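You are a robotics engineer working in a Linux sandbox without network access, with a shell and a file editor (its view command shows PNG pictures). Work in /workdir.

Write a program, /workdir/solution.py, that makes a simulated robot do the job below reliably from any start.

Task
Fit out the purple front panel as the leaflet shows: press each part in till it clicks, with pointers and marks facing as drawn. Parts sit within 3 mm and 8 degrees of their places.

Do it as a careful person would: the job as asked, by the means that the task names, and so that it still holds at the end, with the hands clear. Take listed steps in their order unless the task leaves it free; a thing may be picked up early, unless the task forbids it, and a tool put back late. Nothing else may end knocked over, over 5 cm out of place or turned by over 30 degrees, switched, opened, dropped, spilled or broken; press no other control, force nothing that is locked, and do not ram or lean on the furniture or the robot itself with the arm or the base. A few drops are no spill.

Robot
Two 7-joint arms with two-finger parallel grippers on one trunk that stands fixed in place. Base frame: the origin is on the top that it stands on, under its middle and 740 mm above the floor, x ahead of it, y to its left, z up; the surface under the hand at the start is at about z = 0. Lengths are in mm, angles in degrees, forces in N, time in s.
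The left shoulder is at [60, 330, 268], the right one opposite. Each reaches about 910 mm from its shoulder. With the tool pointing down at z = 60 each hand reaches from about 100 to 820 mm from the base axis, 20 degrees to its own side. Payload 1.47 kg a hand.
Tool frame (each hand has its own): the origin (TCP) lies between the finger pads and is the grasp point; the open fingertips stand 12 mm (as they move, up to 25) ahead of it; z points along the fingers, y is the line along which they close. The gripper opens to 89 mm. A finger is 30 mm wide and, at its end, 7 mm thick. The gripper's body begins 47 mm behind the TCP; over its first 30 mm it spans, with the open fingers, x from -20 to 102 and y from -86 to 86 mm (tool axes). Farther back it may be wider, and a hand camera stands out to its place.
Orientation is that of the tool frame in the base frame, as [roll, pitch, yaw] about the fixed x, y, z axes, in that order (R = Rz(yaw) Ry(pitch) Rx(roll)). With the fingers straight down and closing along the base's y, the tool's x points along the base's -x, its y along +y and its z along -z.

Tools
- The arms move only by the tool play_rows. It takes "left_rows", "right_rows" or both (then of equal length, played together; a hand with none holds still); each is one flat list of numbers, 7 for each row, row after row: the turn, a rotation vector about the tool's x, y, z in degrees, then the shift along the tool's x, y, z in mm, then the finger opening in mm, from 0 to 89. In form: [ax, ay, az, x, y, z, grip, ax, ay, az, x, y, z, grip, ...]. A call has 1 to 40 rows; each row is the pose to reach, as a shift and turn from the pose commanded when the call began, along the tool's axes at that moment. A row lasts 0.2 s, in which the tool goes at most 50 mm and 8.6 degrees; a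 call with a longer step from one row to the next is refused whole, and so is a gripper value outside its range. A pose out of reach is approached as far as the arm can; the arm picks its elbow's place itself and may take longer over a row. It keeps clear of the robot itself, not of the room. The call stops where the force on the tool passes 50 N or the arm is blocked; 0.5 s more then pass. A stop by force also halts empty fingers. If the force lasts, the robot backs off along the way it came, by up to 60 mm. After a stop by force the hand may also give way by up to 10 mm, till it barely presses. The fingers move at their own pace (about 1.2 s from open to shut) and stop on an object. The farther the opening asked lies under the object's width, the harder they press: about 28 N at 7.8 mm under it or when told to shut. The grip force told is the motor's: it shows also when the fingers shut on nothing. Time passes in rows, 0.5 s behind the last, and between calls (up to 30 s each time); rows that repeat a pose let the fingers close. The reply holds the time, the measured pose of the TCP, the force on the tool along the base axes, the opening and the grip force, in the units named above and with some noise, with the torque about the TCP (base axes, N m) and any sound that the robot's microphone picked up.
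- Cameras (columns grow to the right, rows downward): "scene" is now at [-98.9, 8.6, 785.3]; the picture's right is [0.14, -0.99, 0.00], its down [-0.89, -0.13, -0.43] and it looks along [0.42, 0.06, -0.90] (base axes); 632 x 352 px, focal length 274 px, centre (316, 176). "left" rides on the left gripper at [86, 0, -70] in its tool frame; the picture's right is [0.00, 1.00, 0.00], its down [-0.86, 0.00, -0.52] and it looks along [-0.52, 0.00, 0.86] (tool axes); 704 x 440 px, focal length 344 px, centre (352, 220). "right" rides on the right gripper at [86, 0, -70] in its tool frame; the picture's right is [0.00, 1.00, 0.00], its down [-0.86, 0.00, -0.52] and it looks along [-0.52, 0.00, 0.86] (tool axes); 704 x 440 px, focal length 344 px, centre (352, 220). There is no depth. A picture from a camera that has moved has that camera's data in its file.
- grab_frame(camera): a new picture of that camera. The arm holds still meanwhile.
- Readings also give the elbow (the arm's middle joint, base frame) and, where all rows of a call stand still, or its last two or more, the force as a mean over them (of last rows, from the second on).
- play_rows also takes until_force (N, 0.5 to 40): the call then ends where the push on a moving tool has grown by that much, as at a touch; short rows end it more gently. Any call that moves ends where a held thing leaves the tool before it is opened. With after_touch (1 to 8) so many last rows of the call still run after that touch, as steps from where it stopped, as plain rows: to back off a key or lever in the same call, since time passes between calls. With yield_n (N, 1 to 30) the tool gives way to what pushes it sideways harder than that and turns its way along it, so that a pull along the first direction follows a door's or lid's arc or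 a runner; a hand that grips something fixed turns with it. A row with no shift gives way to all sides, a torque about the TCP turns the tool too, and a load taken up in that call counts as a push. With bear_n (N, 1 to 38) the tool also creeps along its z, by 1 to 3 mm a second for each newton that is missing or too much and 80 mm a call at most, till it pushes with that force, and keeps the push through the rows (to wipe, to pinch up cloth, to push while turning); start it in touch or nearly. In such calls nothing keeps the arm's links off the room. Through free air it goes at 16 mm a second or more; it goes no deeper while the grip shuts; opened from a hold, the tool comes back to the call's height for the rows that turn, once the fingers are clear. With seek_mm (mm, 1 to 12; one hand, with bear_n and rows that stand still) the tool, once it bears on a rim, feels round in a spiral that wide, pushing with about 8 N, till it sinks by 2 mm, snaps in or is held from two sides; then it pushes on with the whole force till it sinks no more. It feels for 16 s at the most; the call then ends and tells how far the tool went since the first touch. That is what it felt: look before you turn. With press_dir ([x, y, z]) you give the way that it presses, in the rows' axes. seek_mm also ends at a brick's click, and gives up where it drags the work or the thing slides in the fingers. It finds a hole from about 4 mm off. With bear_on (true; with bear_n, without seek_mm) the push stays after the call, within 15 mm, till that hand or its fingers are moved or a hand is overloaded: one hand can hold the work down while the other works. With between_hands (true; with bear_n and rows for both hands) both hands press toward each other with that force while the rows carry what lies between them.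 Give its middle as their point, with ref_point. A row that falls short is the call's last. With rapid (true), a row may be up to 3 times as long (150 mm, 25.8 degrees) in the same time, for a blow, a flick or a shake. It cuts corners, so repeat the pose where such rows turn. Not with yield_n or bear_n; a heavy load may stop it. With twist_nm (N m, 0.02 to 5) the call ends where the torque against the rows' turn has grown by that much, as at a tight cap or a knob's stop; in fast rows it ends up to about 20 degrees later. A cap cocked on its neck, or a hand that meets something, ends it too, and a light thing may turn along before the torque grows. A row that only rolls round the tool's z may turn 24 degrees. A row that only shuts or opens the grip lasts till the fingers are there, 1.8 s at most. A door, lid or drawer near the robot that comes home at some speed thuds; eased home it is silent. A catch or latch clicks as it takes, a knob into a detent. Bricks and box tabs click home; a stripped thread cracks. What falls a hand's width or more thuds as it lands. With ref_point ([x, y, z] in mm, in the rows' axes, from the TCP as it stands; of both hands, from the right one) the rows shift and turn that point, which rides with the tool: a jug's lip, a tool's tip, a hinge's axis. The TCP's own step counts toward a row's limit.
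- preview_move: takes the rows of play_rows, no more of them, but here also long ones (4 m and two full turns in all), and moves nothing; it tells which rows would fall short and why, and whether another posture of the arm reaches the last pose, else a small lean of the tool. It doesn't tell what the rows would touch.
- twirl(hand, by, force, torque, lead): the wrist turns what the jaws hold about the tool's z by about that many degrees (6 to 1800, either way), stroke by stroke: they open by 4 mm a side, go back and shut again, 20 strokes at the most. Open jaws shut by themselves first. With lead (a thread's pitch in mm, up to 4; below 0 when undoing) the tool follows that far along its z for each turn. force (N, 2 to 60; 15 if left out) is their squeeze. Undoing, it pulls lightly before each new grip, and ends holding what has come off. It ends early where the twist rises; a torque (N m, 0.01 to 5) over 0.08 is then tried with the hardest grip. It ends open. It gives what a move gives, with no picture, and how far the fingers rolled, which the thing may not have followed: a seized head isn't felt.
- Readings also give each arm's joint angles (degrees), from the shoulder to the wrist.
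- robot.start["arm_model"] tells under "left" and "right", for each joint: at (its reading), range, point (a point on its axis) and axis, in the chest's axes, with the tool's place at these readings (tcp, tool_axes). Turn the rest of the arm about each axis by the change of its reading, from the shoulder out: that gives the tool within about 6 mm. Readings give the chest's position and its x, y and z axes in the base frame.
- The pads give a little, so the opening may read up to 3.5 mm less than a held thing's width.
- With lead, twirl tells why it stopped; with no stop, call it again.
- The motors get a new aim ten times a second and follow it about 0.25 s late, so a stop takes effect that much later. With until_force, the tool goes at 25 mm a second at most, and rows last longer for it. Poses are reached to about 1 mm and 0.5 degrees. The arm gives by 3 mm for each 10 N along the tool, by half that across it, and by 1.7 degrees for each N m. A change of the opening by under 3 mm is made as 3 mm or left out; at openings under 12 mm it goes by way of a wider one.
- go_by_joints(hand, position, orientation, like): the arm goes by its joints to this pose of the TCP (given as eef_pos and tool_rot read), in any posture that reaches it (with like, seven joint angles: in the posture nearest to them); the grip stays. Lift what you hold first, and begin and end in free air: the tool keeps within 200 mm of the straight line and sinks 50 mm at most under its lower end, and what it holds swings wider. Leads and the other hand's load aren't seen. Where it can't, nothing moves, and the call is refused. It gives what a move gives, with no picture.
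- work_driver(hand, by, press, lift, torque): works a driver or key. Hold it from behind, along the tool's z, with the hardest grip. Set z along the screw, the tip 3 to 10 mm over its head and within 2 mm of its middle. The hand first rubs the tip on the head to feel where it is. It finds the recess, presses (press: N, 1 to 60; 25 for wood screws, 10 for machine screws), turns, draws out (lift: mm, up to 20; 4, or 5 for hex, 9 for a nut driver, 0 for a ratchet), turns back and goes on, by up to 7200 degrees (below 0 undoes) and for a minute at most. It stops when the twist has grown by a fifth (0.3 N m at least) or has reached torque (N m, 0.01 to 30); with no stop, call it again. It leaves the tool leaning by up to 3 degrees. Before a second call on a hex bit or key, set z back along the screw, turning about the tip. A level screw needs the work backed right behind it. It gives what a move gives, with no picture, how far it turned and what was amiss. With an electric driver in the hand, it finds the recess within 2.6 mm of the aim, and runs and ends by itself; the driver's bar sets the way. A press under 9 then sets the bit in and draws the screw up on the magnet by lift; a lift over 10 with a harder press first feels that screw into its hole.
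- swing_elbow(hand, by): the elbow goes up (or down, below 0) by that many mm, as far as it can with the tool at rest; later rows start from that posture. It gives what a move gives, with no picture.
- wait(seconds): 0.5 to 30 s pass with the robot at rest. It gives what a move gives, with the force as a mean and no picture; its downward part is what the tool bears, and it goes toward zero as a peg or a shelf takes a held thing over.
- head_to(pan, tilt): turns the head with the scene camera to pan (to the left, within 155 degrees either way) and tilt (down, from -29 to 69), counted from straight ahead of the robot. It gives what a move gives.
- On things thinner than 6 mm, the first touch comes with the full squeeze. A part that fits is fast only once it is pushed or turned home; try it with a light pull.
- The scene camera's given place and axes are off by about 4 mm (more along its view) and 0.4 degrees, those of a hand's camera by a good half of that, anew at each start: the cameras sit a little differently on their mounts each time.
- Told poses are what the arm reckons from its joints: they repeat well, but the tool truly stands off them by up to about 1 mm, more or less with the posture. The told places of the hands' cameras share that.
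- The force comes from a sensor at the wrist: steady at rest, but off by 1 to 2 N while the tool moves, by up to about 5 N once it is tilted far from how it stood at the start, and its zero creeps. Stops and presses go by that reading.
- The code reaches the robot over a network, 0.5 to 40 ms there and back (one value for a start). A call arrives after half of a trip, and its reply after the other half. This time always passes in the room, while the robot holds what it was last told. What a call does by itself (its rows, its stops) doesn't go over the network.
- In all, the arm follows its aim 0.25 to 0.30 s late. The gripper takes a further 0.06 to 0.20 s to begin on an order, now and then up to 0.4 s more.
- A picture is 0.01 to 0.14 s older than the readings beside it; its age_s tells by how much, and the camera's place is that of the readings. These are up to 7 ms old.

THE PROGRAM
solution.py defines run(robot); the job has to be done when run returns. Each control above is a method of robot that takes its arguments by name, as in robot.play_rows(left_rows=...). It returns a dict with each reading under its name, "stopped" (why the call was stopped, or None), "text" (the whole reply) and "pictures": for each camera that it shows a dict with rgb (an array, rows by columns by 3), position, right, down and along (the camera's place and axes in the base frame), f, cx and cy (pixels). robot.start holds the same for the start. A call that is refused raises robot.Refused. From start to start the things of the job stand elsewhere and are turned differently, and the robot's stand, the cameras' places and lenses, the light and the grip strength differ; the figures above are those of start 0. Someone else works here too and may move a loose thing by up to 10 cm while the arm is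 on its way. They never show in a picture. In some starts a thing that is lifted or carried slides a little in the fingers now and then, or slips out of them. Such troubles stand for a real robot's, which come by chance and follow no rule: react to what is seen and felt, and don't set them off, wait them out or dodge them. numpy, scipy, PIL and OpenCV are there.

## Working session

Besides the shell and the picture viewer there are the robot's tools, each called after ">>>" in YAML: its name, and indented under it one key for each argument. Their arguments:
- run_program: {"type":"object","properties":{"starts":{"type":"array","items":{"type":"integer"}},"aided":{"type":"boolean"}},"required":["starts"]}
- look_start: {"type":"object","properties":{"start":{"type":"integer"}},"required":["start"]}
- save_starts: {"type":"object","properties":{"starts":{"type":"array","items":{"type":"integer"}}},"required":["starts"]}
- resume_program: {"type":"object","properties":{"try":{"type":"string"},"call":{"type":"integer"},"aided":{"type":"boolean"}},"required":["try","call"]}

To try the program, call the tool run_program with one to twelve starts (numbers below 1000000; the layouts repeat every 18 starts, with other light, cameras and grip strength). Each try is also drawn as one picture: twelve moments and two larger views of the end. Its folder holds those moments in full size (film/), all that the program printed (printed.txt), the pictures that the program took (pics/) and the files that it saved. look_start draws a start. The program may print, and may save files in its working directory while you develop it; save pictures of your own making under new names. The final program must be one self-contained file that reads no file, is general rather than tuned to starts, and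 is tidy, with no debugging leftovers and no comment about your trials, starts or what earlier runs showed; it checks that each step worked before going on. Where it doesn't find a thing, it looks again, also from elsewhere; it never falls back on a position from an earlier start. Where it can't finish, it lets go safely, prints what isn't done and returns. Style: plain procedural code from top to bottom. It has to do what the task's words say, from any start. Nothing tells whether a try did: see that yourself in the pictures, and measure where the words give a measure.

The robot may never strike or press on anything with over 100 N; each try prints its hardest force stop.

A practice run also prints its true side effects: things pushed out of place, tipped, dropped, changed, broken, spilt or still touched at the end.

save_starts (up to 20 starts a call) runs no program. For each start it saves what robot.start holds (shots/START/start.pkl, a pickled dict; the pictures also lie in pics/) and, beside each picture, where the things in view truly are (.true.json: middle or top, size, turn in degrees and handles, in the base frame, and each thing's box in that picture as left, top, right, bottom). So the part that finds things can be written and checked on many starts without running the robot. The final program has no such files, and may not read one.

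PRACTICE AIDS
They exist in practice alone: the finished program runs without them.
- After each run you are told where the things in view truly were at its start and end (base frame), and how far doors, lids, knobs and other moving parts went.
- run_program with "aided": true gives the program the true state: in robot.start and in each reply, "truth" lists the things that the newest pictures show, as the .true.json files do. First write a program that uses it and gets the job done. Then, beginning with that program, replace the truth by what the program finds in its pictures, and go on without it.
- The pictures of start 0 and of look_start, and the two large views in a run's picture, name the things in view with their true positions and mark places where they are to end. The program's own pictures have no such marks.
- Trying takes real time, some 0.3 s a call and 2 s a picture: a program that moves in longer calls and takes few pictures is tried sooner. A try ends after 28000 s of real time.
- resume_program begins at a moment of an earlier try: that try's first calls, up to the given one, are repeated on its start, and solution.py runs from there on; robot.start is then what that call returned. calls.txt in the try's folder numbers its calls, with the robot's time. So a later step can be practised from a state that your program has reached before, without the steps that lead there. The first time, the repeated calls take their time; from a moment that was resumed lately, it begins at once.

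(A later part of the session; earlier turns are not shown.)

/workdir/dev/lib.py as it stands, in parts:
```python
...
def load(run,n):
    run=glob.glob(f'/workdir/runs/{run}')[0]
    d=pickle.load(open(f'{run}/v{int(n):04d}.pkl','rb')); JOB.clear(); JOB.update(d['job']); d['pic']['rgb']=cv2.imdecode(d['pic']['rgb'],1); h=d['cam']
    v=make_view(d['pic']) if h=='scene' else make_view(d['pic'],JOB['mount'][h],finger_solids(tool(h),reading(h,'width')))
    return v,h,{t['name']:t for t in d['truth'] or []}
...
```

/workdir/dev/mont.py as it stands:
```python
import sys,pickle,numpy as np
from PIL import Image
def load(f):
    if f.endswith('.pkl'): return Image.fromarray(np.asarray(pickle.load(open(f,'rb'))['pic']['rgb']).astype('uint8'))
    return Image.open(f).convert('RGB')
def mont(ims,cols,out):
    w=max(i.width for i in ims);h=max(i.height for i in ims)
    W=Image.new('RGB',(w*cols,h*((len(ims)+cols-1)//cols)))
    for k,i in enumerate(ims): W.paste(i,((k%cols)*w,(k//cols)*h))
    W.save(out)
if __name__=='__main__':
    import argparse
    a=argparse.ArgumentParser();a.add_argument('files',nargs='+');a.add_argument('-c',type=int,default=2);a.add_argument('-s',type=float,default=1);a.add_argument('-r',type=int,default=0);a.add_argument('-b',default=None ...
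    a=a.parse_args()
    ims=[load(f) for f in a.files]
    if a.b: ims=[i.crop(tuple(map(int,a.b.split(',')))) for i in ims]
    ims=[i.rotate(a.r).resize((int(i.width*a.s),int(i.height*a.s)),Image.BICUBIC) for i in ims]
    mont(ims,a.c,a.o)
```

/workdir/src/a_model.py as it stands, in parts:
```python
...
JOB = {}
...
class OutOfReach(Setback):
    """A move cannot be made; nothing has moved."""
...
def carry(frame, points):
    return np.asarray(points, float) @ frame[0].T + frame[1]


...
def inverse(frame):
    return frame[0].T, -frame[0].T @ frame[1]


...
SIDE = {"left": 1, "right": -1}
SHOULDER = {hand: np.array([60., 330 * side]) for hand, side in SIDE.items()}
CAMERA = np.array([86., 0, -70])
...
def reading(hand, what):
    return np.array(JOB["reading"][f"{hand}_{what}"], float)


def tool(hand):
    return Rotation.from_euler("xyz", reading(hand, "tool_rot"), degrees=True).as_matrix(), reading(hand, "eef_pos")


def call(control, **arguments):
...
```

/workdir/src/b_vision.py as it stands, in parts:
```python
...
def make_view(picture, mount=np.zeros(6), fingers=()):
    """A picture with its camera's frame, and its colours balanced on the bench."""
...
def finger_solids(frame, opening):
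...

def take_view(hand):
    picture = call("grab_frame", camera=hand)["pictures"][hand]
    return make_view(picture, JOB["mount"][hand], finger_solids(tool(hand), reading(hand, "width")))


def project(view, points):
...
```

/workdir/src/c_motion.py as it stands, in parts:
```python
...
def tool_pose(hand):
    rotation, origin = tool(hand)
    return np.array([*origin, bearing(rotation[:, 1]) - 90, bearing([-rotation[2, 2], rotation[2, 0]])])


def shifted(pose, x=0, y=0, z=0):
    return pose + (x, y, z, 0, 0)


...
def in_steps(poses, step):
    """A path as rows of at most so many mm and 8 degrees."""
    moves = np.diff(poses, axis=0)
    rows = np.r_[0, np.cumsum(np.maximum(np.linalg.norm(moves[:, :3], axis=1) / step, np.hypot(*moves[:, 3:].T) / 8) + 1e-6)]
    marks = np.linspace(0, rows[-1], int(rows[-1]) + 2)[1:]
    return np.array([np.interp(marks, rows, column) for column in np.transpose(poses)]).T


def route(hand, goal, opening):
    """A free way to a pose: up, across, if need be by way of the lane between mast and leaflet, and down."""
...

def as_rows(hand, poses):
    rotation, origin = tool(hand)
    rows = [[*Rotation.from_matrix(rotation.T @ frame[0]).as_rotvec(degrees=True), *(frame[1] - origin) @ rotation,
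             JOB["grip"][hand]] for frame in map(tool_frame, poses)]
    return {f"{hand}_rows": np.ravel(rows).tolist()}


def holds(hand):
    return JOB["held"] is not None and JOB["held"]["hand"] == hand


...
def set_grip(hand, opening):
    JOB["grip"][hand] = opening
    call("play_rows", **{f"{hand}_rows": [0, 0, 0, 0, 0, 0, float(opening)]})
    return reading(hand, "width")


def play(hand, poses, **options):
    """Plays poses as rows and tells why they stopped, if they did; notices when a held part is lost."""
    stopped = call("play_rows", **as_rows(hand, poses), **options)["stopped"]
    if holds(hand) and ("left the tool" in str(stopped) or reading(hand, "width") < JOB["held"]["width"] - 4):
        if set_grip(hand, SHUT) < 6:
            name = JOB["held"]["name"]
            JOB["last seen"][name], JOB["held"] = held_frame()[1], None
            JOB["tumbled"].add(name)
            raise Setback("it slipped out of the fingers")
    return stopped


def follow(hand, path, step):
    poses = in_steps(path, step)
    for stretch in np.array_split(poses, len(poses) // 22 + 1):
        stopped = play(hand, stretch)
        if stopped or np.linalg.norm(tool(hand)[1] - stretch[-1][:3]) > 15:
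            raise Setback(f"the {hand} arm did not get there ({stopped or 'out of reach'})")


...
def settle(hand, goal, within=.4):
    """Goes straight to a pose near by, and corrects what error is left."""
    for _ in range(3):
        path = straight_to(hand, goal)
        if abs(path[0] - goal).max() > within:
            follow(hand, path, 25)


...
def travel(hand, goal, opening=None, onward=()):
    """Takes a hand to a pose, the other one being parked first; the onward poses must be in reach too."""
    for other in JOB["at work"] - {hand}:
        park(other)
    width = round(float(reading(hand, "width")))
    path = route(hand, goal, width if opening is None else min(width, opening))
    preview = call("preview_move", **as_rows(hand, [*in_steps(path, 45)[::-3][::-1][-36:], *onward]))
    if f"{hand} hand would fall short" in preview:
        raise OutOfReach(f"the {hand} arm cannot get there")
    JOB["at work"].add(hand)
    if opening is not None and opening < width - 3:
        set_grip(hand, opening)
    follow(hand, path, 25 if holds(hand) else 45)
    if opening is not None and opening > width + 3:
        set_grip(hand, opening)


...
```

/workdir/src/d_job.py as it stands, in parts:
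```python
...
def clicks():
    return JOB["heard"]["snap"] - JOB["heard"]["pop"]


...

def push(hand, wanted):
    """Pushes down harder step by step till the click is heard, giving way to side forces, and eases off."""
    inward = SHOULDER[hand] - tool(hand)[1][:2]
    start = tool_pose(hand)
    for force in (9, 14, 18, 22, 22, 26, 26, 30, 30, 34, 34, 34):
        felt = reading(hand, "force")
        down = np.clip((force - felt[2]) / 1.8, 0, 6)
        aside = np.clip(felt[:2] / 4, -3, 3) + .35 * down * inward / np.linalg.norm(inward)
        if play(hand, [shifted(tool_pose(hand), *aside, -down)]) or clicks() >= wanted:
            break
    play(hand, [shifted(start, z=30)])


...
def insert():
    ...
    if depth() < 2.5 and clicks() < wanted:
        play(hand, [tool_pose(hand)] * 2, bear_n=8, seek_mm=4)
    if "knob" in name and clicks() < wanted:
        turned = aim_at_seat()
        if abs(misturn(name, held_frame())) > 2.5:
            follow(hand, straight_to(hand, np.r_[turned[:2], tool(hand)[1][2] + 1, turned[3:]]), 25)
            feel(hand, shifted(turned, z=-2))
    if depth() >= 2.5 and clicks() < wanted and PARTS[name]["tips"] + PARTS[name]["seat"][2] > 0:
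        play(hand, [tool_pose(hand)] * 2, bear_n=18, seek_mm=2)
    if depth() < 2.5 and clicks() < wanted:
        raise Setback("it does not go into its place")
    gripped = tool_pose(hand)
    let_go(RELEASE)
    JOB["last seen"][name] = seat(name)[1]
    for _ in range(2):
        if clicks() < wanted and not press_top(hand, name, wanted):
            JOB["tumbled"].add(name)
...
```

```bash
cd /workdir && grep -v "picture\|find_parts\|track_part\|plan_grips" runs/012_start2/log.txt | sed 's/  */ /g' | cut -c1-170 | head -120
```

```text
 2 4.6 travel left [ 130.1 699.9 320. -225.2 0.1] q [-12. -37. -50. 120. -27. 86. -99.]
 3 6.2 swing l 0 {'by': 150} [ 131.1 700. 319.4 -225.1 -0.1] F [-0.2 0.4 0.1] w 88.8 [ -58. -21. -18. 122. -6. 78. -118.]
 5 9.6 travel right [ 130.4 -699.7 320.5 -0.1 0.1] q [-62. -21. -14. 122. -5. 78. 106.]
 6 10.5 swing r 0 {'by': 150} [ 130.7 -699.6 319.7 -0.1 0.1] F [-0.3 0.2 0.1] w 88.8 [-62. -21. -14. 122. -5. 78. 106.]
 10 18.7 travel left [241.2 -85.5 202.3 -0.1 -0.1] q [ -16. -10. 80. 123. 11. 59. -122.]
 13 22.7 travel left [ 246.3 -89.4 201. -239.8 0. ] q [-30. -39. 83. 119. 40. 71. -24.]
 16 26.4 travel left [ 245.7 -82.6 201.1 -119.9 -0.4] q [-33. -52. 78. 120. 52. 80. 87.]
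 19 32.5 travel left [224.3 113.1 305.1 -90.1 19.8] q [-25. -64. 52. 126. 26. 105. 102.]
 20 32.5 calibrate left [ 2.5 -0.7 -1.7 -0.2 -0. 0.1] [245.5 -96.1 38. ] h-0.1 l0 [438.7 -86. -0. ] h-0.1 l0 missing []
 22 38.5 travel left [130.8 699.6 325.1 -0.1 0.2] q [-74. -20. -4. 121. -2. 79. 102.]
 23 39.4 swing l 0 {'by': 150} [130.7 699.6 325. -0.1 0.2] F [-0.3 0.1 0.1] w 88.8 [-74. -20. -4. 121. -2. 79. 102.]
 24 39.4 PREVIEW 15 right hand would fall short: row 8, 9, 10, 11, 12, 13, 14, 15 (row 8: joint 2, 7 at its end (1 is at the shoulder); short by 10.0 mm and 76.0 degrees;
 24 39.4 travel RAISED OutOfReach('the right arm cannot get there')
 25 39.4 PREVIEW 15 right hand would fall short: row 8, 9, 10, 11, 12, 13, 14 (row 8: the arm would meet the robot's body; short by 12.0 mm and 78.0 degrees; another post
 25 39.4 travel RAISED OutOfReach('the right arm cannot get there')
 26 39.4 PREVIEW 14 right hand would fall short: row 9, 10, 11, 12, 13, 14 (row 9: joint 2, 7 at its end (1 is at the shoulder); short by 12.0 mm and 79.0 degrees; anothe
 26 39.4 travel RAISED OutOfReach('the right arm cannot get there')
 27 39.4 PREVIEW 16 right hand would fall short: row 8, 9, 10, 11, 12, 13, 14, 15, 16 (row 8: joint 2, 7 at its end (1 is at the shoulder); short by 8.0 mm and 67.0 degre
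 27 39.4 travel RAISED OutOfReach('the right arm cannot get there')
 28 39.4 PREVIEW 14 right hand would fall short: row 9, 10, 11, 12, 13, 14 (row 9: the arm would meet the robot's body; short by 12.0 mm and 72.0 degrees; another posture
 28 39.4 travel RAISED OutOfReach('the right arm cannot get there')
 29 39.4 PREVIEW 12 right hand would fall short: row 8, 9, 10, 11, 12 (row 8: joint 2, 7 at its end (1 is at the shoulder); short by 14.0 mm and 93.0 degrees; another pos
 29 39.4 travel RAISED OutOfReach('the right arm cannot get there')
 31 44.3 travel right [243.6 -99.3 202.2 75.1 0.2] q [ -7. -53. 48. 149. 38. 76. 122.]
 34 49.7 travel right [ 247.9 -94.2 201.5 -135.1 0.6] q [ 26. -36. 23. 151. 15. 63. -7.]
 37 53.2 travel right [ 247.6 -99.1 201.5 -240.2 0. ] q [ 2. -45. 42. 150. 30. 70. 84.]
 40 60.5 travel right [ 226.1 -480. 278. -269.8 -15. ] q [-30. -44. -16. 143. 0. 90. 49.]
 41 60.5 calibrate right [-0. 1.6 4.9 -0.3 -0.1 -0.1] [246. -94.3 38. ] h-0.4 l0 [438.7 -86. -0. ] h-0.1 l0 missing []
 44 65.9 travel right [ 209.4 -333.3 143.7 -194.7 -20. ] q [ 0. -46. -6. 166. -1. 79. 12.]
 48 72.0 play_ r 9 {'until_force': 4} [ 209.9 -333.9 44. -194.9 -19.9] F [0. 0.2 0.1] w 48.3 
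 49 73.4 pick_up red socket False [ 202.7 -332.1 -0.1] h1.6 l0 in hand [ 8.3 -0. 43.5] w 32.0 28.7
 49 73.4 fit RAISED Setback('it needs another grip')
 51 76.2 travel right [ 293.7 -434.6 115.7 -179.8 -19.8] q [ -4. -17. -15. 152. -12. 64. -11.]
 54 82.4 play_ r 18 {'until_force': 3} [ 293.2 -433.7 43.6 -180.2 -20.1] F [-0.3 0.3 0.6] w 32.0 TOUCH 
 56 84.6 put_aside
 58 86.4 travel right [ 286.1 -433.8 144.8 -180.2 0.1] q [ -8. -43. -17. 166. -14. 56. -13.]
 62 93.7 play_ r 9 {'until_force': 4} [ 286.5 -432.8 44.6 -180.1 -0.1] F [-0.3 0.4 -0.1] w 48.0 
 64 95.1 pick_up red socket True [ 285.6 -431.7 0. ] h15.0 l0 in hand [-1.2 -1.3 44.9] w 32.0 28.1
 66 99.4 travel right [ 168.7 -132.6 97.7 -90.2 0.2] q [ 56. -41. 7. 174. 7. 47. -34.]
 67 99.4 measure_panel True
 67 99.4 aim_at_seat [ 168.2 -132.7 65.9 -90.2 0. ] panel [246.1 -94.4 38.5] h-0.4 l0 part [ 167.4 -133.6 52.8] h104.4 l0
 70 103.2 play_ r 15 {'until_force': 4} [ 168.4 -132.1 82.9 -90.3 -0.3] F [-0.5 0.5 0.2] w 32.0 TOUCH 
 71 108.8 play_ r 2 {'bear_n': 8, 'seek_mm': 4} [ 166. -133.4 70.1 -90.2 -0.6] F [-0.5 0. 0.5] w 32.0 it sank and bears again, or is held from two sides 
 72 115.5 play_ r 2 {'bear_n': 18, 'seek_mm': 2} [ 166.9 -134.3 65. -91.7 -0.1] F [-0.3 -0.3 -0.2] w 32.0 snap it sank and bears again, or is held from two sides 
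 74 117.7 fit red socket DONE real 168
 76 122.8 travel right [ 130.6 -699.6 321.6 -195. 0.1] q [-11. -37. -50. 120. -28. 86. -38.]
 77 124.2 swing r 0 {'by': 150} [ 131.2 -698.9 321.7 -195. 0.1] F [-0.5 0.5 -0.3] w 40.0 [-49. -23. -25. 122. -9. 79. -55.]
 80 130.6 travel left [ 260. 246.9 144.7 -135.3 0.1] q [ -1. -56. 25. 170. 23. 65. 48.]
 84 136.5 play_ l 10 {'until_force': 4} [ 257.5 244.7 44.3 -135. 0.1] F [-0.2 0.4 -0.2] w 48.3 
 86 137.9 pick_up black socket True [257.9 243.9 0. ] h-1.3 l0 in hand [-0.4 0.8 44.3] w 31.2 27.9
 88 142.0 travel left [ 166.7 -53.2 96.5 -180.3 -0.1] q [ 10. -2. 64. 142. 4. 39. 71.]
 89 142.0 measure_panel True
 89 142.0 aim_at_seat [ 166.6 -55.3 64.9 -180.3 0. ] panel [245.2 -96. 38.1] h0.1 l0 part [166.2 -54.1 52.2] h-46.6 l0
 93 146.6 play_ l 15 {'until_force': 4} [ 167. -55.6 82.3 -180.2 0.5] F [-0.2 0.2 -0.4] w 31.2 TOUCH 
 94 149.6 play_ l 2 {'bear_n': 8, 'seek_mm': 4} [ 165.8 -55.8 69.5 -180.2 0. ] F [-0.1 0.6 0.5] w 31.2 it sank and bears again, or is held from two sides 
 95 161.8 play_ l 2 {'bear_n': 18, 'seek_mm': 2} [ 165.8 -55.6 64.6 -181.4 -0.3] F [-0.6 1.2 0.5] w 31.2 snap it sank and bears again, or is held from two sides 
 97 163.8 fit black socket DONE real 236
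 99 168.7 travel left [ 130.5 700. 319.8 -225. 0.2] q [ 1. -47. -55. 119. -36. 92. -90.]
 100 170.1 swing l 0 {'by': 150} [ 130.8 699.9 319.3 -224.9 -0.1] F [-0.2 0.2 -0.4] w 40.3 [ -42. -24. -31. 122. -12. 80. -113.]
 101 170.1 PREVIEW 9 right hand would fall short: row 8, 9 (row 8: the arm would meet the other arm; short by 19.0 mm and 0.0 degrees; another posture of the arm reaches 
 101 170.1 travel RAISED OutOfReach('the right arm cannot get there')
 102 170.1 PREVIEW 13 right hand would fall short: row 10, 11, 12, 13 (row 10: the arm would meet the robot's body; short by 33.0 mm and 7.0 degrees; another posture of t
 102 170.1 travel RAISED OutOfReach('the right arm cannot get there')
 105 174.9 travel left [ 156.1 178. 130.8 -154.5 -27.1] q [-20. -64. 47. 167. 50. 99. 15.]
 111 184.5 play_ l 10 {'until_force': 4} [ 154.9 175.4 29.6 -154. -26.9] F [ 0.5 -0.4 -1.2] w 54.4 
 113 186.6 pick_up vent grille False [148. 171.8 -0.1] h116.1 l0 in hand [ 6.6 0. 30.9] w 38.1 27.7
 113 186.6 fit RAISED Setback('it needs another grip')
 115 189.5 travel left [ 286.8 252.4 102.8 -100. -27.1] q [-21. -32. 20. 168. 44. 60. 47.]
 118 195.0 play_ l 18 {'until_force': 3} [ 286.2 252.2 30.6 -100.1 -27.1] F [-0.4 0. 0.5] w 38.1 TOUCH 
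 120 197.6 put_aside
 122 199.2 travel left [ 284.5 245.1 128.8 -100.1 -0.2] q [-14. -50. 38. 167. 33. 61. 74.]
 127 205.1 play_ l 9 {'until_force': 4} [ 284.5 243.3 29.2 -100.1 -0.3] F [-0.5 0.2 -0.1] w 54.1 
 131 208.6 pick_up vent grille True [285.6 243.1 0. ] h169.4 l0 in hand [-0.2 0.6 28.8] w 38.1 27.0
 134 215.1 travel left [219.6 -96.4 81.2 89.7 0.2] q [ 28. 14. 41. 131. -14. 39. -10.]
 135 215.1 measure_panel True
 135 215.1 aim_at_seat [220.8 -95.7 60. 90.2 0. ] panel [245.2 -95.5 38.2] h0.2 l0 part [219. -96.3 52.4] h-0.3 l0
 139 219.7 play_ l 10 {'until_force': 4} [ 220.7 -95.6 65.6 -269.8 0.3] F [-0.3 0.5 -0.2] w 38.1 TOUCH 
 140 228.3 play_ l 2 {'bear_n': 8, 'seek_mm': 4} [ 219.3 -94. 62.5 -270. -0.1] F [-0.7 -0.1 0.6] w 38.1 it sank and bears again, or is held from two sides 
 145 232.5 travel left [ 220.1 -95.1 82.2 -270. -0.2] q [ 28. 14. 41. 131. -14. 40. -10.]
 146 234.6 play_ l 8 {'until_force': 4} [ 220.6 -96. 73. -269.5 -0.1] F [-0.1 0.1 0.4] w 0.0 TOUCH 
 147 235.4 play_ l 1 [ 220.6 -96.1 72.8 -269.5 0.1] F [-0.1 0.8 9.6] w 0.0 
 148 236.2 play_ l 1 [ 220.6 -96. 72.7 -269.5 0.2] F [-0.7 1.2 13.7] w 0.0 
 149 236.9 play_ l 1 [ 220.7 -95.9 72.6 -269.5 0.4] F [ 0. 1. 17.1] w 0.0 
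 150 237.7 play_ l 1 [ 220.5 -95.6 71.8 -269.5 0.4] F [-0.8 1.8 21.1] w 0.0 snap 
 151 238.5 play_ l 1 [ 219.1 -90.6 91.1 -269.4 -0.5] F [-0.1 0.3 -0.6] w 0.0 
 151 238.5 push
 151 238.5 fit vent grille DONE real 327
 153 243.4 travel left [ 132.4 700.1 319.9 -225.3 0.5] q [ -16. -33. -48. 120. -24. 84. -102.]
 154 244.8 swing l 0 {'by': 150} [ 132. 700.2 319. -225.2 0.1] F [-0.1 0.1 -0.2] w 0.0 [ -48. -22. -26. 122. -10. 79. -115.]
 155 244.8 PREVIEW 7 right hand would fall short: row 6, 7 (row 6: the arm would meet the robot's body; short by 20.0 mm and 5.0 degrees; no clear posture reaches the las
 155 244.8 travel RAISED OutOfReach('the right arm cannot get there')
 157 249.6 travel right [ 159.3 -230.4 130.4 -246.5 42.2] q [ 18. -72. 72. 165. 26. 86. 106.]
 161 256.1 play_ r 10 {'until_force': 4} [ 159.2 -230.1 30.4 -245.8 41.9] F [-0.6 1. -0.6] w 40.0 
 162 257.3 pick_up rocker switch False [ 164. -240.7 0.1] h24.1 l0 in hand [-11.7 -0. 30.4] w 32.0 28.4
 162 257.3 fit RAISED Setback('it needs another grip')
 164 260.8 travel right [ 287.4 -424.1 101.6 80. 41.8] q [-15. -24. 25. 167. -37. 55. 134.]
 167 266.0 play_ r 18 {'until_force': 3} [ 288. -423.9 30.6 80.3 41.7] F [-0.8 1.7 0.4] w 32.0 TOUCH 
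 169 268.2 put_aside
 171 270.1 travel right [ 285.7 -435.4 135.2 80.5 -0.2] q [-12. -41. -15. 167. -12. 54. 84.]
 178 277.7 play_ r 10 {'until_force': 4} [ 286.4 -434.2 34.6 79.9 0.2] F [-0.5 0.7 -0.5] w 48.0 
 180 279.1 pick_up rocker switch True [ 286.7 -433.9 0. ] h-10.1 l0 in hand [-0.5 -0.3 34.6] w 31.7 27.7
 182 283.0 travel right [ 279.8 -148.2 87.1 -269.5 0. ] q [ 24. -23. 18. 164. 11. 38. 121.]
 183 283.0 measure_panel True
 183 283.0 aim_at_seat [ 281. -147. 56.6 -270.3 0. ] panel [245.6 -93.4 38. ] h-0.3 l0 part [ 280.1 -147.7 52.5] h0.5 l0
 187 288.4 play_ r 14 {'until_force': 4} [ 280.7 -146.6 62.9 89.8 -0.1] F [0.3 0.7 0.2] w 31.7 TOUCH 
 192 292.6 travel right [ 275.8 -145.6 92.5 89.8 0.2] q [ 24. -24. 19. 164. 12. 40. 122.]
 194 296.0 play_ r 12 {'until_force': 4} [ 275.2 -146.9 73.9 89.7 0.2] F [-1.1 0.7 0.6] w 0.0 TOUCH 
 195 296.8 play_ r 1 [ 275.3 -146.4 73.6 89.8 -0.4] F [-1.5 -1.4 10.4] w 0.0 
 196 297.6 play_ r 1 [ 275.2 -146.5 73.5 89.8 -0.5] F [-0.6 -0.9 11.8] w 0.0 
 197 298.4 play_ r 1 [ 275.4 -146.5 72.8 89.8 -0.4] F [-0.8 -1.3 18.5] w 0.0 snap 
 198 299.2 play_ r 1 [ 271.3 -149.3 94.9 89.6 0.2] F [-0.9 0.5 -0.2] w 0.0 
 198 299.2 push
 198 299.2 fit rocker switch DONE real 401
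 200 303.1 travel right [ 128.7 -699.4 322.3 -0.2 0.2] q [-35. -26. -36. 121. -15. 81. 115.]
 201 304.2 swing r 0 {'by': 150} [ 129.3 -698.7 322.2 -0.2 0.2] F [-0.7 0.6 -0.4] w 0.0 [-44. -24. -28. 121. -11. 80. 112.]
 204 310.0 travel left [ 279.8 82.3 132.7 -182.6 -0.2] q [-25. -54. 69. 148. 54. 70. 4.]
 209 315.5 play_ l 9 {'until_force': 4} [ 280.1 83.6 32.7 -182.4 0. ] F [-0.3 0.2 0. ] w 64.3 
 211 317.4 pick_up amp meter True [279.6 83. 0. ] h177.6 l0 in hand [-0.5 0.6 33. ] w 48.8 27.0
 214 323.9 travel left [332.8 -48.8 83.9 -0.4 0. ] q [ -69. -22. 122. 127. 27. 44. -146.]
 215 323.9 measure_panel True
```

View /workdir/start0/pics/000_scene.png

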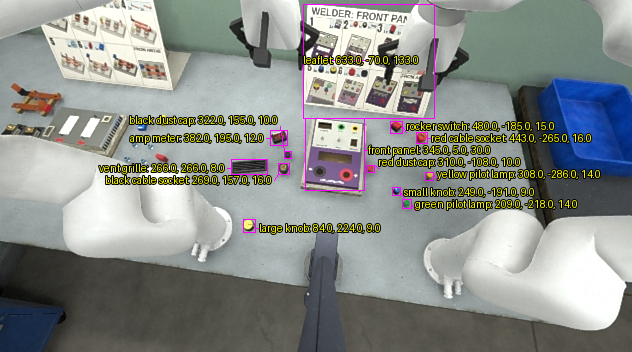

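```bash
cd /workdir/dev && cat > t19.py <<'E'
from lib import *
for run in sys.argv[1:]:
  rows={h:[] for h in SIDE}
  for f in sorted(glob.glob(f'/workdir/runs/{run}/v*.pkl')):
    d=pickle.load(open(f,'rb')); JOB.update(d['job']); h=d['cam']
    if h=='scene': continue
    p=d['pic']; T=tool(h); A=T[0].T@np.array([p['right'],p['down'],p['along']]).T
    N=np.array([[0,1,0],[-np.cos(np.radians(31.15)),0,-np.sin(np.radians(31.15))],[-np.sin(np.radians(31.15)),0,np.cos(np.radians(31.15))]]).T
    rows[h].append((T[0],np.array(p['position'])-T[1],Rotation.from_matrix(A@N.T).as_rotvec(degrees=True)))
  for h in SIDE:
    M=np.vstack([np.c_[R,np.eye(3)] for R,_,_ in rows[h]]); b=np.concatenate([d for _,d,_ in rows[h]])
    x=np.linalg.lstsq(M,b,rcond=None)[0]; r=(b-M@x).reshape(-1,3)
    b2=np.concatenate([R@a for R,_,a in rows[h]]); x2=np.linalg.lstsq(M,b2,rcond=None)[0]; r2=(b2-M@x2).reshape(-1,3)
    print(run,h,len(r),x,r.std(0),abs(r).max(0),'| ang',x2,r2.std(0))
print(p['position'],p['right'],p['f'],p['cx'],p['cy'])
for s in range(18):
    d=pickle.load(open(f'/workdir/shots/{s}/start.pkl','rb')); JOB['reading']=d
    print(s,*[(carry(inverse(tool(h)),d['pictures'][h]['position'])-CAMERA,(tool(h)[0].T@d['pictures'][h]['along']).round(3),round(d['pictures'][h]['f'])) for h in SIDE])
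E
python3 t19.py 012_start1 012_start2 | sed 's/array//g;s/  */ /g'
```

```text
012_start1 left 30 [ 85.64 -0.01 -71.39 -0.56 -0.38 -1.01] [0.19 0.11 0.16] [0.38 0.29 0.34] | ang [-0.01 0.02 -0.15 -0.02 -0.02 -0.16] [0.03 0.03 0.03]
012_start1 right 33 [ 85.71 0.03 -68.65 1.2 -0.16 1.05] [0.17 0.15 0.18] [0.46 0.35 0.4 ] | ang [ 0.02 0. -1.9 -0.03 -0.01 -1.92] [0.04 0.04 0.04]
012_start2 left 19 [ 85.65 0.09 -70.4 0.25 -0.62 -0.03] [0.15 0.14 0.16] [0.31 0.42 0.33] | ang [ 0.01 0.01 -0.03 -0.04 -0.03 -0.11] [0.03 0.03 0.03]
012_start2 right 43 [ 85.64 -0. -70.21 0.43 1.22 -0.51] [0.17 0.15 0.2 ] [0.4 0.36 0.65] | ang [-0. 0.01 0.02 -0.02 -0.02 -0.05] [0.04 0.03 0.03]
[ 81.1 -53. 172.5] [0. 1. 0.] 343.7 352.0 220.0
0 (([ 0.8, -0.1, 0. ]), ([-0.52, 0. , 0.86]), 344) (([-1.5, -1. , 0.4]), ([-0.52, 0. , 0.86]), 344)
1 (([ 0.5, -0.2, -0.5]), ([-0.52, -0. , 0.86]), 344) (([-1.5 , -0.12, 0.5 ]), ([-0.52, -0. , 0.85]), 344)
2 (([-0.9, -0.8, -0.3]), ([-0.52, -0. , 0.85]), 344) (([-0.8 , 1.18, 0.3 ]), ([-0.52, -0. , 0.86]), 344)
3 (([-0.1 , -0.75, -0.2 ]), ([-0.52, -0. , 0.86]), 344) (([-1.5 , 0.38, 0.5 ]), ([-0.52, 0. , 0.86]), 344)
4 (([-0.3, -0.8, -0.1]), ([-0.52, -0. , 0.86]), 344) (([-1.28, 0.73, 0.45]), ([-0.52, -0. , 0.86]), 344)
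5 (([-0.22, -0.45, -0.15]), ([-0.52, 0. , 0.85]), 344) (([-1. , 0.45, 0.4 ]), ([-0.52, 0. , 0.85]), 344)
6 (([ 0.2 , -0.02, -0. ]), ([-0.52, -0. , 0.86]), 344) (([-1.08, -0.58, 0.05]), ([-0.52, -0. , 0.86]), 344)
7 (([-0.4 , -0.47, 0.1 ]), ([-0.52, 0. , 0.86]), 344) (([-1. , 1.2, 0. ]), ([-0.52, 0. , 0.86]), 344)
8 (([-0.6 , 0.73, -0.3 ]), ([-0.52, -0. , 0.85]), 344) (([ 0.78, -0.4 , 0.45]), ([-0.52, -0. , 0.85]), 344)
9 (([ 0.3 , -0.05, -0.4 ]), ([-0.52, 0. , 0.86]), 344) (([-0.92, -0.81, 0.25]), ([-0.52, 0. , 0.86]), 344)
10 (([ 0. , -0.5, -0.4]), ([-0.52, 0. , 0.86]), 344) (([-1.22, 0. , 0.05]), ([-0.52, 0. , 0.86]), 344)
11 (([ 0.05, 0.85, -0.6 ]), ([-0.52, 0. , 0.85]), 344) (([ 0.1 , -1.25, 0.6 ]), ([-0.52, 0. , 0.85]), 344)
12 (([ 0.08, 0.48, -0.65]), ([-0.52, 0. , 0.86]), 344) (([-0.7, -0.7, 0.3]), ([-0.52, 0. , 0.86]), 344)
13 (([-1. , 0.2, -0.2]), ([-0.52, 0. , 0.86]), 344) (([ 1.3 , -0.05, 0.5 ]), ([-0.52, 0. , 0.86]), 344)
14 (([ 0.1, 0.5, -0.3]), ([-0.52, -0. , 0.85]), 344) (([-0.4, -0.9, 0. ]), ([-0.52, -0. , 0.85]), 344)
15 (([-0.8, -0.1, 0. ]), ([-0.52, 0. , 0.86]), 344) (([0.52, 0.66, 0.35]), ([-0.52, 0. , 0.86]), 344)
16 (([ 0.2, -0.1, -0.5]), ([-0.52, -0. , 0.86]), 344) (([-1.22, -1. , 0.15]), ([-0.52, 0. , 0.86]), 344)
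17 (([ 0.1 , 0.72, -0.5 ]), ([-0.52, -0. , 0.86]), 344) (([-0.4 , -1.25, 0.1 ]), ([-0.52, -0. , 0.86]), 344)
```

```bash
cd /workdir && python3 - <<'E'
import re
def sub(f,a,b):
    s=open(f).read(); assert s.count(a)==1,(f,a,s.count(a)); open(f,'w').write(s.replace(a,b))
sub('src/b_vision.py','''def take_view(hand):
    picture = call("grab_frame", camera=hand)["pictures"][hand]
    return make_view(picture, JOB["mount"][hand], finger_solids(tool(hand), reading(hand, "width")))
''','''def take_view(hand):
    """A hand camera's picture, placed by the tool's reading so that the eye and the fingers agree."""
    picture = {**call("grab_frame", camera=hand)["pictures"][hand], "position": carry(tool(hand), CAMERA)}
    return make_view(picture, JOB["mount"][hand], finger_solids(tool(hand), reading(hand, "width")))
''')
sub('dev/lib.py',"make_view(d['pic'],JOB['mount'][h]","make_view({**d['pic'],'position':carry(tool(h),CAMERA)},JOB['mount'][h]")
sub('src/c_motion.py','''def as_rows(hand, poses):
    rotation, origin = tool(hand)
    rows = [[*Rotation.from_matrix(rotation.T @ frame[0]).as_rotvec(degrees=True), *(frame[1] - origin) @ rotation,
             JOB["grip"][hand]] for frame in map(tool_frame, poses)]
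    return {f"{hand}_rows": np.ravel(rows).tolist()}
''','''def as_rows(hand, poses, opening):
    rotation, origin = tool(hand)
    rows, last = [], np.zeros(3)
    for frame in map(tool_frame, poses):
        short = Rotation.from_matrix(rotation.T @ frame[0]).as_rotvec(degrees=True)
        long = short * (1 - 360 / max(np.linalg.norm(short), 1e-6))
        last = long if np.linalg.norm(short - last) > 180 else short
        rows += [*last, *(frame[1] - origin) @ rotation, opening]
    return {f"{hand}_rows": [float(value) for value in rows]}


def in_reach(hand, poses, opening):
    return f"{hand} hand would fall short" not in call("preview_move", **as_rows(hand, poses, opening))
''')
sub('src/c_motion.py','''**as_rows(hand, poses), **options)''','''**as_rows(hand, poses, JOB["grip"][hand]), **options)''')
sub('src/c_motion.py','''    path = route(hand, goal, width if opening is None else min(width, opening))
    preview = call("preview_move", **as_rows(hand, [*in_steps(path, 45)[::-3][::-1][-36:], *onward]))
    if f"{hand} hand would fall short" in preview:
        raise OutOfReach(f"the {hand} arm cannot get there")
    JOB["at work"].add(hand)
    if opening is not None and opening < width - 3:
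        set_grip(hand, opening)
    follow(hand, path, 25 if holds(hand) else 45)
    if opening is not None and opening > width + 3:
        set_grip(hand, opening)
''','''    opening = width if opening is None else opening
    path = route(hand, goal, min(width, opening))
    if not in_reach(hand, [*in_steps(path, 45)[::-3][::-1][-36:], *onward], opening):
        raise OutOfReach(f"the {hand} arm cannot get there")
    JOB["at work"].add(hand)
    if opening < width - 3:
        set_grip(hand, opening)
    follow(hand, path, 25 if holds(hand) else 45)
    if opening > width + 3:
        set_grip(hand, opening)
''')
sub('src/d_job.py','''def push(hand, wanted):
    """Pushes down harder step by step till the click is heard, giving way to side forces, and eases off."""
    inward = SHOULDER[hand] - tool(hand)[1][:2]
    start = tool_pose(hand)
    for force in (9, 14, 18, 22, 22, 26, 26, 30, 30, 34, 34, 34):
        felt = reading(hand, "force")
        down = np.clip((force - felt[2]) / 1.8, 0, 6)
        aside = np.clip(felt[:2] / 4, -3, 3) + .35 * down * inward / np.linalg.norm(inward)
        if play(hand, [shifted(tool_pose(hand), *aside, -down)]) or clicks() >= wanted:
            break
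    play(hand, [shifted(start, z=30)])
''','''def push(hand, wanted, forces):
    """Pushes down harder step by step till the click is heard, giving way to side forces, and eases off."""
    aim = tool(hand)[1]
    inward = (SHOULDER[hand] - aim[:2]) / np.linalg.norm(SHOULDER[hand] - aim[:2])
    for force in forces:
        felt = reading(hand, "force")
        down = np.clip((force - felt[2]) / 1.8, 0, 6)
        step = [*np.clip(felt[:2] / 4, -3, 3) + .35 * down * inward, -down]
        aim = aim + step
        if play(hand, [shifted(tool_pose(hand), *step)]):
            return
        if clicks() >= wanted:
            break
    play(hand, [shifted(tool_pose(hand), *(tool(hand)[1] - aim))])
''')
sub('src/d_job.py','''    push(hand, wanted)
    return True''','''    push(hand, wanted, (9, 14, 18, 22, 22, 26, 26, 30, 30, 34, 34, 34))
    settle(hand, shifted(tool_pose(hand), z=25), 3)
    return True''')
sub('src/d_job.py','''        play(hand, [tool_pose(hand)] * 2, bear_n=18, seek_mm=2)''','''        push(hand, wanted, (9, 14, 17, 19, 21, 21))''')
E
grep -n "" runs/012_start1/calls.txt | tail -3 | cut -c1-150; grep -v "picture\|find_parts\|track_part\|plan_grips" runs/012_start1/log.txt | sed 's/  */ /g' | cut -c1-170 | grep -n "travel\|swing" | sed -n '30,70p'; grep -l pop runs/*/printed.txt; grep -h -B3 -A1 pop runs/00[3-7]*/printed.txt runs/009*/printed.txt runs/01[01]*/printed.txt | grep -v '^$' | cut -c1-170 | head -30
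```

```text
390:390 575.7 s preview_move
391:391 581.0 s play_rows
392:392 581.9 s swing_elbow
65: 120 171.7 travel right [ 344.2 -335.5 107.2 60.2 -0.2] q [-20. -27. 21. 163. 14. 44. 108.]
68: 128 183.3 travel right [ 343.6 -336.4 134.5 -209.8 0.2] q [ -4. -30. 3. 161. 2. 49. 27.]
71: 136 193.1 travel right [ 379.8 -49.5 86.8 -269.8 -0.3] q [ 1. 6. 40. 137. -6. 38. 136.]
75: 146 202.6 travel right [ 375.4 -48.1 92. -269.9 0.3] q [ 2. 5. 40. 137. -6. 39. 136.]
83: 153 213.5 travel right [ 129.7 -698.9 321.1 -0.2 -0.2] q [-50. -22. -24. 122. -9. 79. 109.]
84: 154 214.3 swing r 0 {'by': 150} [ 129.6 -698.9 321.1 -0.2 -0.2] F [ 0.2 -0.5 -0.1] w 0.0 [-50. -22. -24. 122. -9. 79. 109.]
85: 157 219.1 travel left [255.4 289.1 132.2 66.3 0. ] q [ 1. -57. 13. 174. 12. 62. -112.]
90: 164 223.4 travel RAISED OutOfReach('the left arm cannot get there')
92: 165 223.4 travel RAISED OutOfReach('the left arm cannot get there')
93: 167 227.5 travel left [ 130. 700.4 319.3 -225.1 0.2] q [ -56. -21. -19. 122. -7. 78. -118.]
94: 168 228.3 swing l 0 {'by': 150} [ 130. 700.5 319.4 -225.1 0.2] F [-0.6 0.5 0. ] w 64.2 [ -56. -21. -19. 122. -7. 78. -118.]
95: 172 238.5 travel right [ 256.8 286.3 138.1 -203.8 -0.4] q [ 48. 46. 38. 74. -28. 69. 110.]
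98: 181 249.1 travel right [434.1 49.5 87. -90.2 -0.1] q [ -7. 40. 60. 110. -42. 56. -17.]
103: 192 263.3 travel right [434.3 49.7 89.3 -90.1 0. ] q [ -7. 39. 61. 110. -42. 56. -17.]
112: 201 276.5 travel right [ 130.6 -699.8 321.5 -239.9 0.2] q [-159. 70. 128. 116. -53. 111. 31.]
113: 202 277.6 swing r 0 {'by': 150} [ 130.9 -700. 320.8 -239.9 0.1] F [ 0.3 -1. 0.2] w 0.0 [-175. 51. 125. 118. -40. 95. 18.]
114: 206 287.0 travel left [ 241.3 -301.4 144.8 -180. 0.1] q [ 57. 45. 27. 70. -20. 70. 84.]
117: 216 298.1 travel left [ 436.8 -47.6 93.1 -149.8 -0.1] q [ 29. 22. 17. 112. -9. 46. 81.]
122: 228 326.0 travel left [ 434.2 -49.5 93.4 -150.2 0. ] q [ 29. 23. 18. 112. -10. 47. 82.]
130: 236 337.5 travel left [ 124.3 -161.4 141.3 -135.2 -9.8] q [ 48. 9. 33. 125. 5. 42. 121.]
134: 243 346.8 travel left [ 384.1 -172.4 113.6 -100.3 -9.8] q [ 42. 27. 15. 103. -0. 43. 135.]
137: 251 361.6 travel left [128.5 699.4 321.4 0. -0.1] q [-31. -27. -39. 121. -17. 81. 116.]
138: 252 362.6 swing l 0 {'by': 150} [129.6 698.5 321.3 -0.1 -0.1] F [-0.4 0.5 0. ] w 35.0 [-37. -26. -34. 122. -14. 80. 114.]
139: 255 367.3 travel right [ 383.4 -175.3 140.6 74.9 0.2] q [-122. 16. 148. 147. -12. 48. 140.]
142: 264 376.3 travel right [ 432.2 -3.1 92.3 -269.9 0.1] q [-109. -18. 150. 121. 13. 44. 122.]
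147: 275 403.4 travel right [436.5 -2.5 94.5 89.8 -0. ] q [-100. -21. 139. 120. 19. 46. 118.]
155: 283 413.3 travel right [ 178.8 -66.2 129.6 -209.6 -0.3] q [-85. 32. 149. 160. -20. 50. 111.]
158: 291 422.7 travel right [ 383. -0.1 93.9 -119.9 0.2] q [-77. -19. 121. 128. 25. 45. -33.]
165: 302 449.4 travel right [ 382.3 -1.5 98.1 -120.3 0. ] q [-72. -20. 116. 128. 26. 46. -33.]
173: 309 461.2 travel right [ 131.4 -699. 320.2 -255. 0.2] q [-80. -20. 1. 122. 0. 78. -4.]
174: 310 462.0 swing r 0 {'by': 150} [ 132.4 -699.3 320.2 -255. 0.2] F [-0.1 -0.3 -0.2] w 0.0 [-80. -20. 1. 122. 0. 78. -4.]
175: 313 466.1 travel left [447.9 372.1 128.1 -90.2 -0.1] q [ 4. -7. -10. 142. -1. 45. 85.]
178: 324 478.6 travel left [ 381.5 52. 93.6 -234.6 -0.1] q [ 31. 4. 10. 137. -1. 39. -13.]
187: 337 506.9 travel left [ 381.5 52. 98.3 -225. 0.1] q [ 30. 3. 11. 137. -0. 40. -4.]
195: 344 517.5 travel left [ 131.4 698.9 322.9 -225. -0.2] q [ 1. -46. -54. 118. -36. 93. -90.]
196: 345 519.1 swing l 0 {'by': 150} [ 132.3 698.4 322.7 -225. -0.4] F [-0.4 0.5 0. ] w 0.0 [ -50. -22. -24. 121. -9. 79. -115.]
197: 348 524.6 travel right [ 284.3 -177.8 135.6 -225.1 -0.2] q [-27. -62. 59. 159. 52. 74. 37.]
200: 358 534.5 travel right [ 265. -34.7 100.8 -210.2 -0. ] q [-20. -32. 76. 147. 43. 50. 53.]
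206: 368 549.2 travel right [ 131.2 -698.7 321.7 30. 0.3] q [-79. -20. -0. 122. -0. 78. 71.]
207: 369 550.0 swing r 0 {'by': 150} [ 131.1 -698.8 321.6 30. 0.3] F [ 0.1 -0.3 -0.2] w 29.6 [-79. -20. -0. 122. -0. 78. 71.]
208: 372 556.3 travel left [502.1 266.9 136.4 44.9 -0.2] q [ -3. 3. 11. 130. -1. 47. -126.]
runs/009_start4/printed.txt
  bear10 [381.5, 52.7, 63.0] F [-3.9, -5.5, 12.6] w 32.0 28.2  
  bear16 [381.5, 52.7, 63.0] F [-5.9, -7.7, 16.6] w 32.0 27.9  
  bear22 [381.4, 52.3, 62.0] F [-7.2, -9.6, 21.2] w 32.0 27.6  {'heard': 'snap'}
  !! 171.0 pop None [126.1, 704.2, 279.6] [381.4, 52.4, 62.0]
  bear28 [381.4, 52.4, 62.0] F [-10.0, -13.3, 29.7] w 32.0 27.7  {'heard': 'pop'}
   true [382.0, 53.0, 37.0] -90.0 0 [22.0, 52.0]
```

```bash
cd /workdir && cat > solution.py <<'E'
import numpy as np,time
def run(robot):
    r=robot.start
    for hand,side in (('right',-1),('left',1)):
        p=r[hand+'_eef_pos']; o=r[hand+'_tool_rot']; print(p,o,r[hand+'_joint angles'])
        az=np.degrees(np.arctan2(p[1]-330*side,p[0]-60)); roll=(side*(o[2]+180-az))%360
        t=time.time(); c=r['clock']
        try:
            r=robot.go_by_joints(hand=hand,position=p,orientation=o,like=[-79,-20,0,122,0,78,roll-180]); print(r['text'].replace('\n',' ')[:200],r[hand+'_joint angles'],r['clock']-c,time.time()-t)
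        except robot.Refused as e: print('refused',e)
E
```

```text
(no output)
```

>>> resume_program:
  try: "012_start1"
  call: 202

```text
start 1: the program ran to its end; ended at 283 s after 2 calls; force stops 0; side effects: none; picture: runs/013_start1/film.png
truly, at the start (base frame, mm): black cable socket middle [495.0, 24.0, 16.0], turned -162.0 degrees; black dust cap middle [503.0, 267.0, 10.0], turned 29.0 degrees; red cable socket middle [444.0, -196.0, 16.0], turned 27.0 degrees; red dust cap middle [283.0, -178.0, 10.0], turned -142.0 degrees; green pilot lamp middle [124.0, -165.0, 14.0], turned 24.0 degrees; yellow pilot lamp middle [240.0, -301.0, 14.0], turned -98.0 degrees; large knob middle [448.0, 372.0, 9.0], turned 53.0 degrees; small knob middle [177.0, -67.0, 9.0], turned -176.0 degrees; rocker switch middle [285.0, -355.0, 15.0], turned 34.0 degrees; amp meter middle [256.0, 287.0, 12.0], turned 157.0 degrees; vent grille middle [415.0, 170.0, 8.0], turned -155.0 degrees; front panel middle [345.0, 5.0, 30.0], turned -90.0 degrees; leaflet middle [629.0, 5.0, 133.0], turned -90.0 degrees
truly, at the end (base frame, mm): black cable socket middle [266.0, 44.0, 36.0], turned -164.0 degrees; black dust cap middle [503.0, 267.0, 10.0], turned 29.0 degrees; red cable socket middle [266.0, -35.0, 36.0], turned 57.0 degrees; red dust cap middle [283.0, -178.0, 10.0], turned -142.0 degrees; green pilot lamp middle [124.0, -165.0, 14.0], turned 24.0 degrees; yellow pilot lamp middle [240.0, -301.0, 14.0], turned -98.0 degrees; large knob middle [448.0, 372.0, 9.0], turned 53.0 degrees; small knob middle [177.0, -67.0, 9.0], turned -176.0 degrees; rocker switch middle [381.0, -48.0, 37.0], turned -90.0 degrees; amp meter middle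 [432.0, 50.0, 36.0], turned -90.0 degrees; vent grille middle [320.0, 5.0, 39.0], turned -90.0 degrees
[131.0, -700.1, 321.0] [179.8, -0.1, -59.9] [-175.3, 50.8, 125.2, 118.4, -39.7, 95.3, 18.4]
clock: 280.9 left_eef_pos: [129.9, 700.3, 319.5] left_tool_rot: [-179.9, -0.2, -45.1] left_force: [-0.3, 0.5, -0.1] left_ft_torque: [-0.07, -0.05, 0.0] left_width: 64.2 left_grip_force: 0.0 left_joint [-76.8, -20.3, -1.7, 121.9, -0.9, 78.0, -18.5] 3.2999999999999545 2.2923498153686523
[129.9, 700.3, 319.5] [-179.9, -0.2, -45.1] [-56.3, -21.2, -19.2, 121.7, -6.7, 78.5, -118.1]
clock: 282.8 left_eef_pos: [129.4, 700.7, 319.3] left_tool_rot: [-179.9, -0.2, -45.1] left_force: [-0.1, 0.5, -0.1] left_ft_torque: [-0.06, -0.03, 0.01] left_width: 64.2 left_grip_force: 0.0 left_join [-74.9, -19.9, -3.9, 121.8, -1.1, 78.1, -123.5] 1.900000000000034 1.3622348308563232
```

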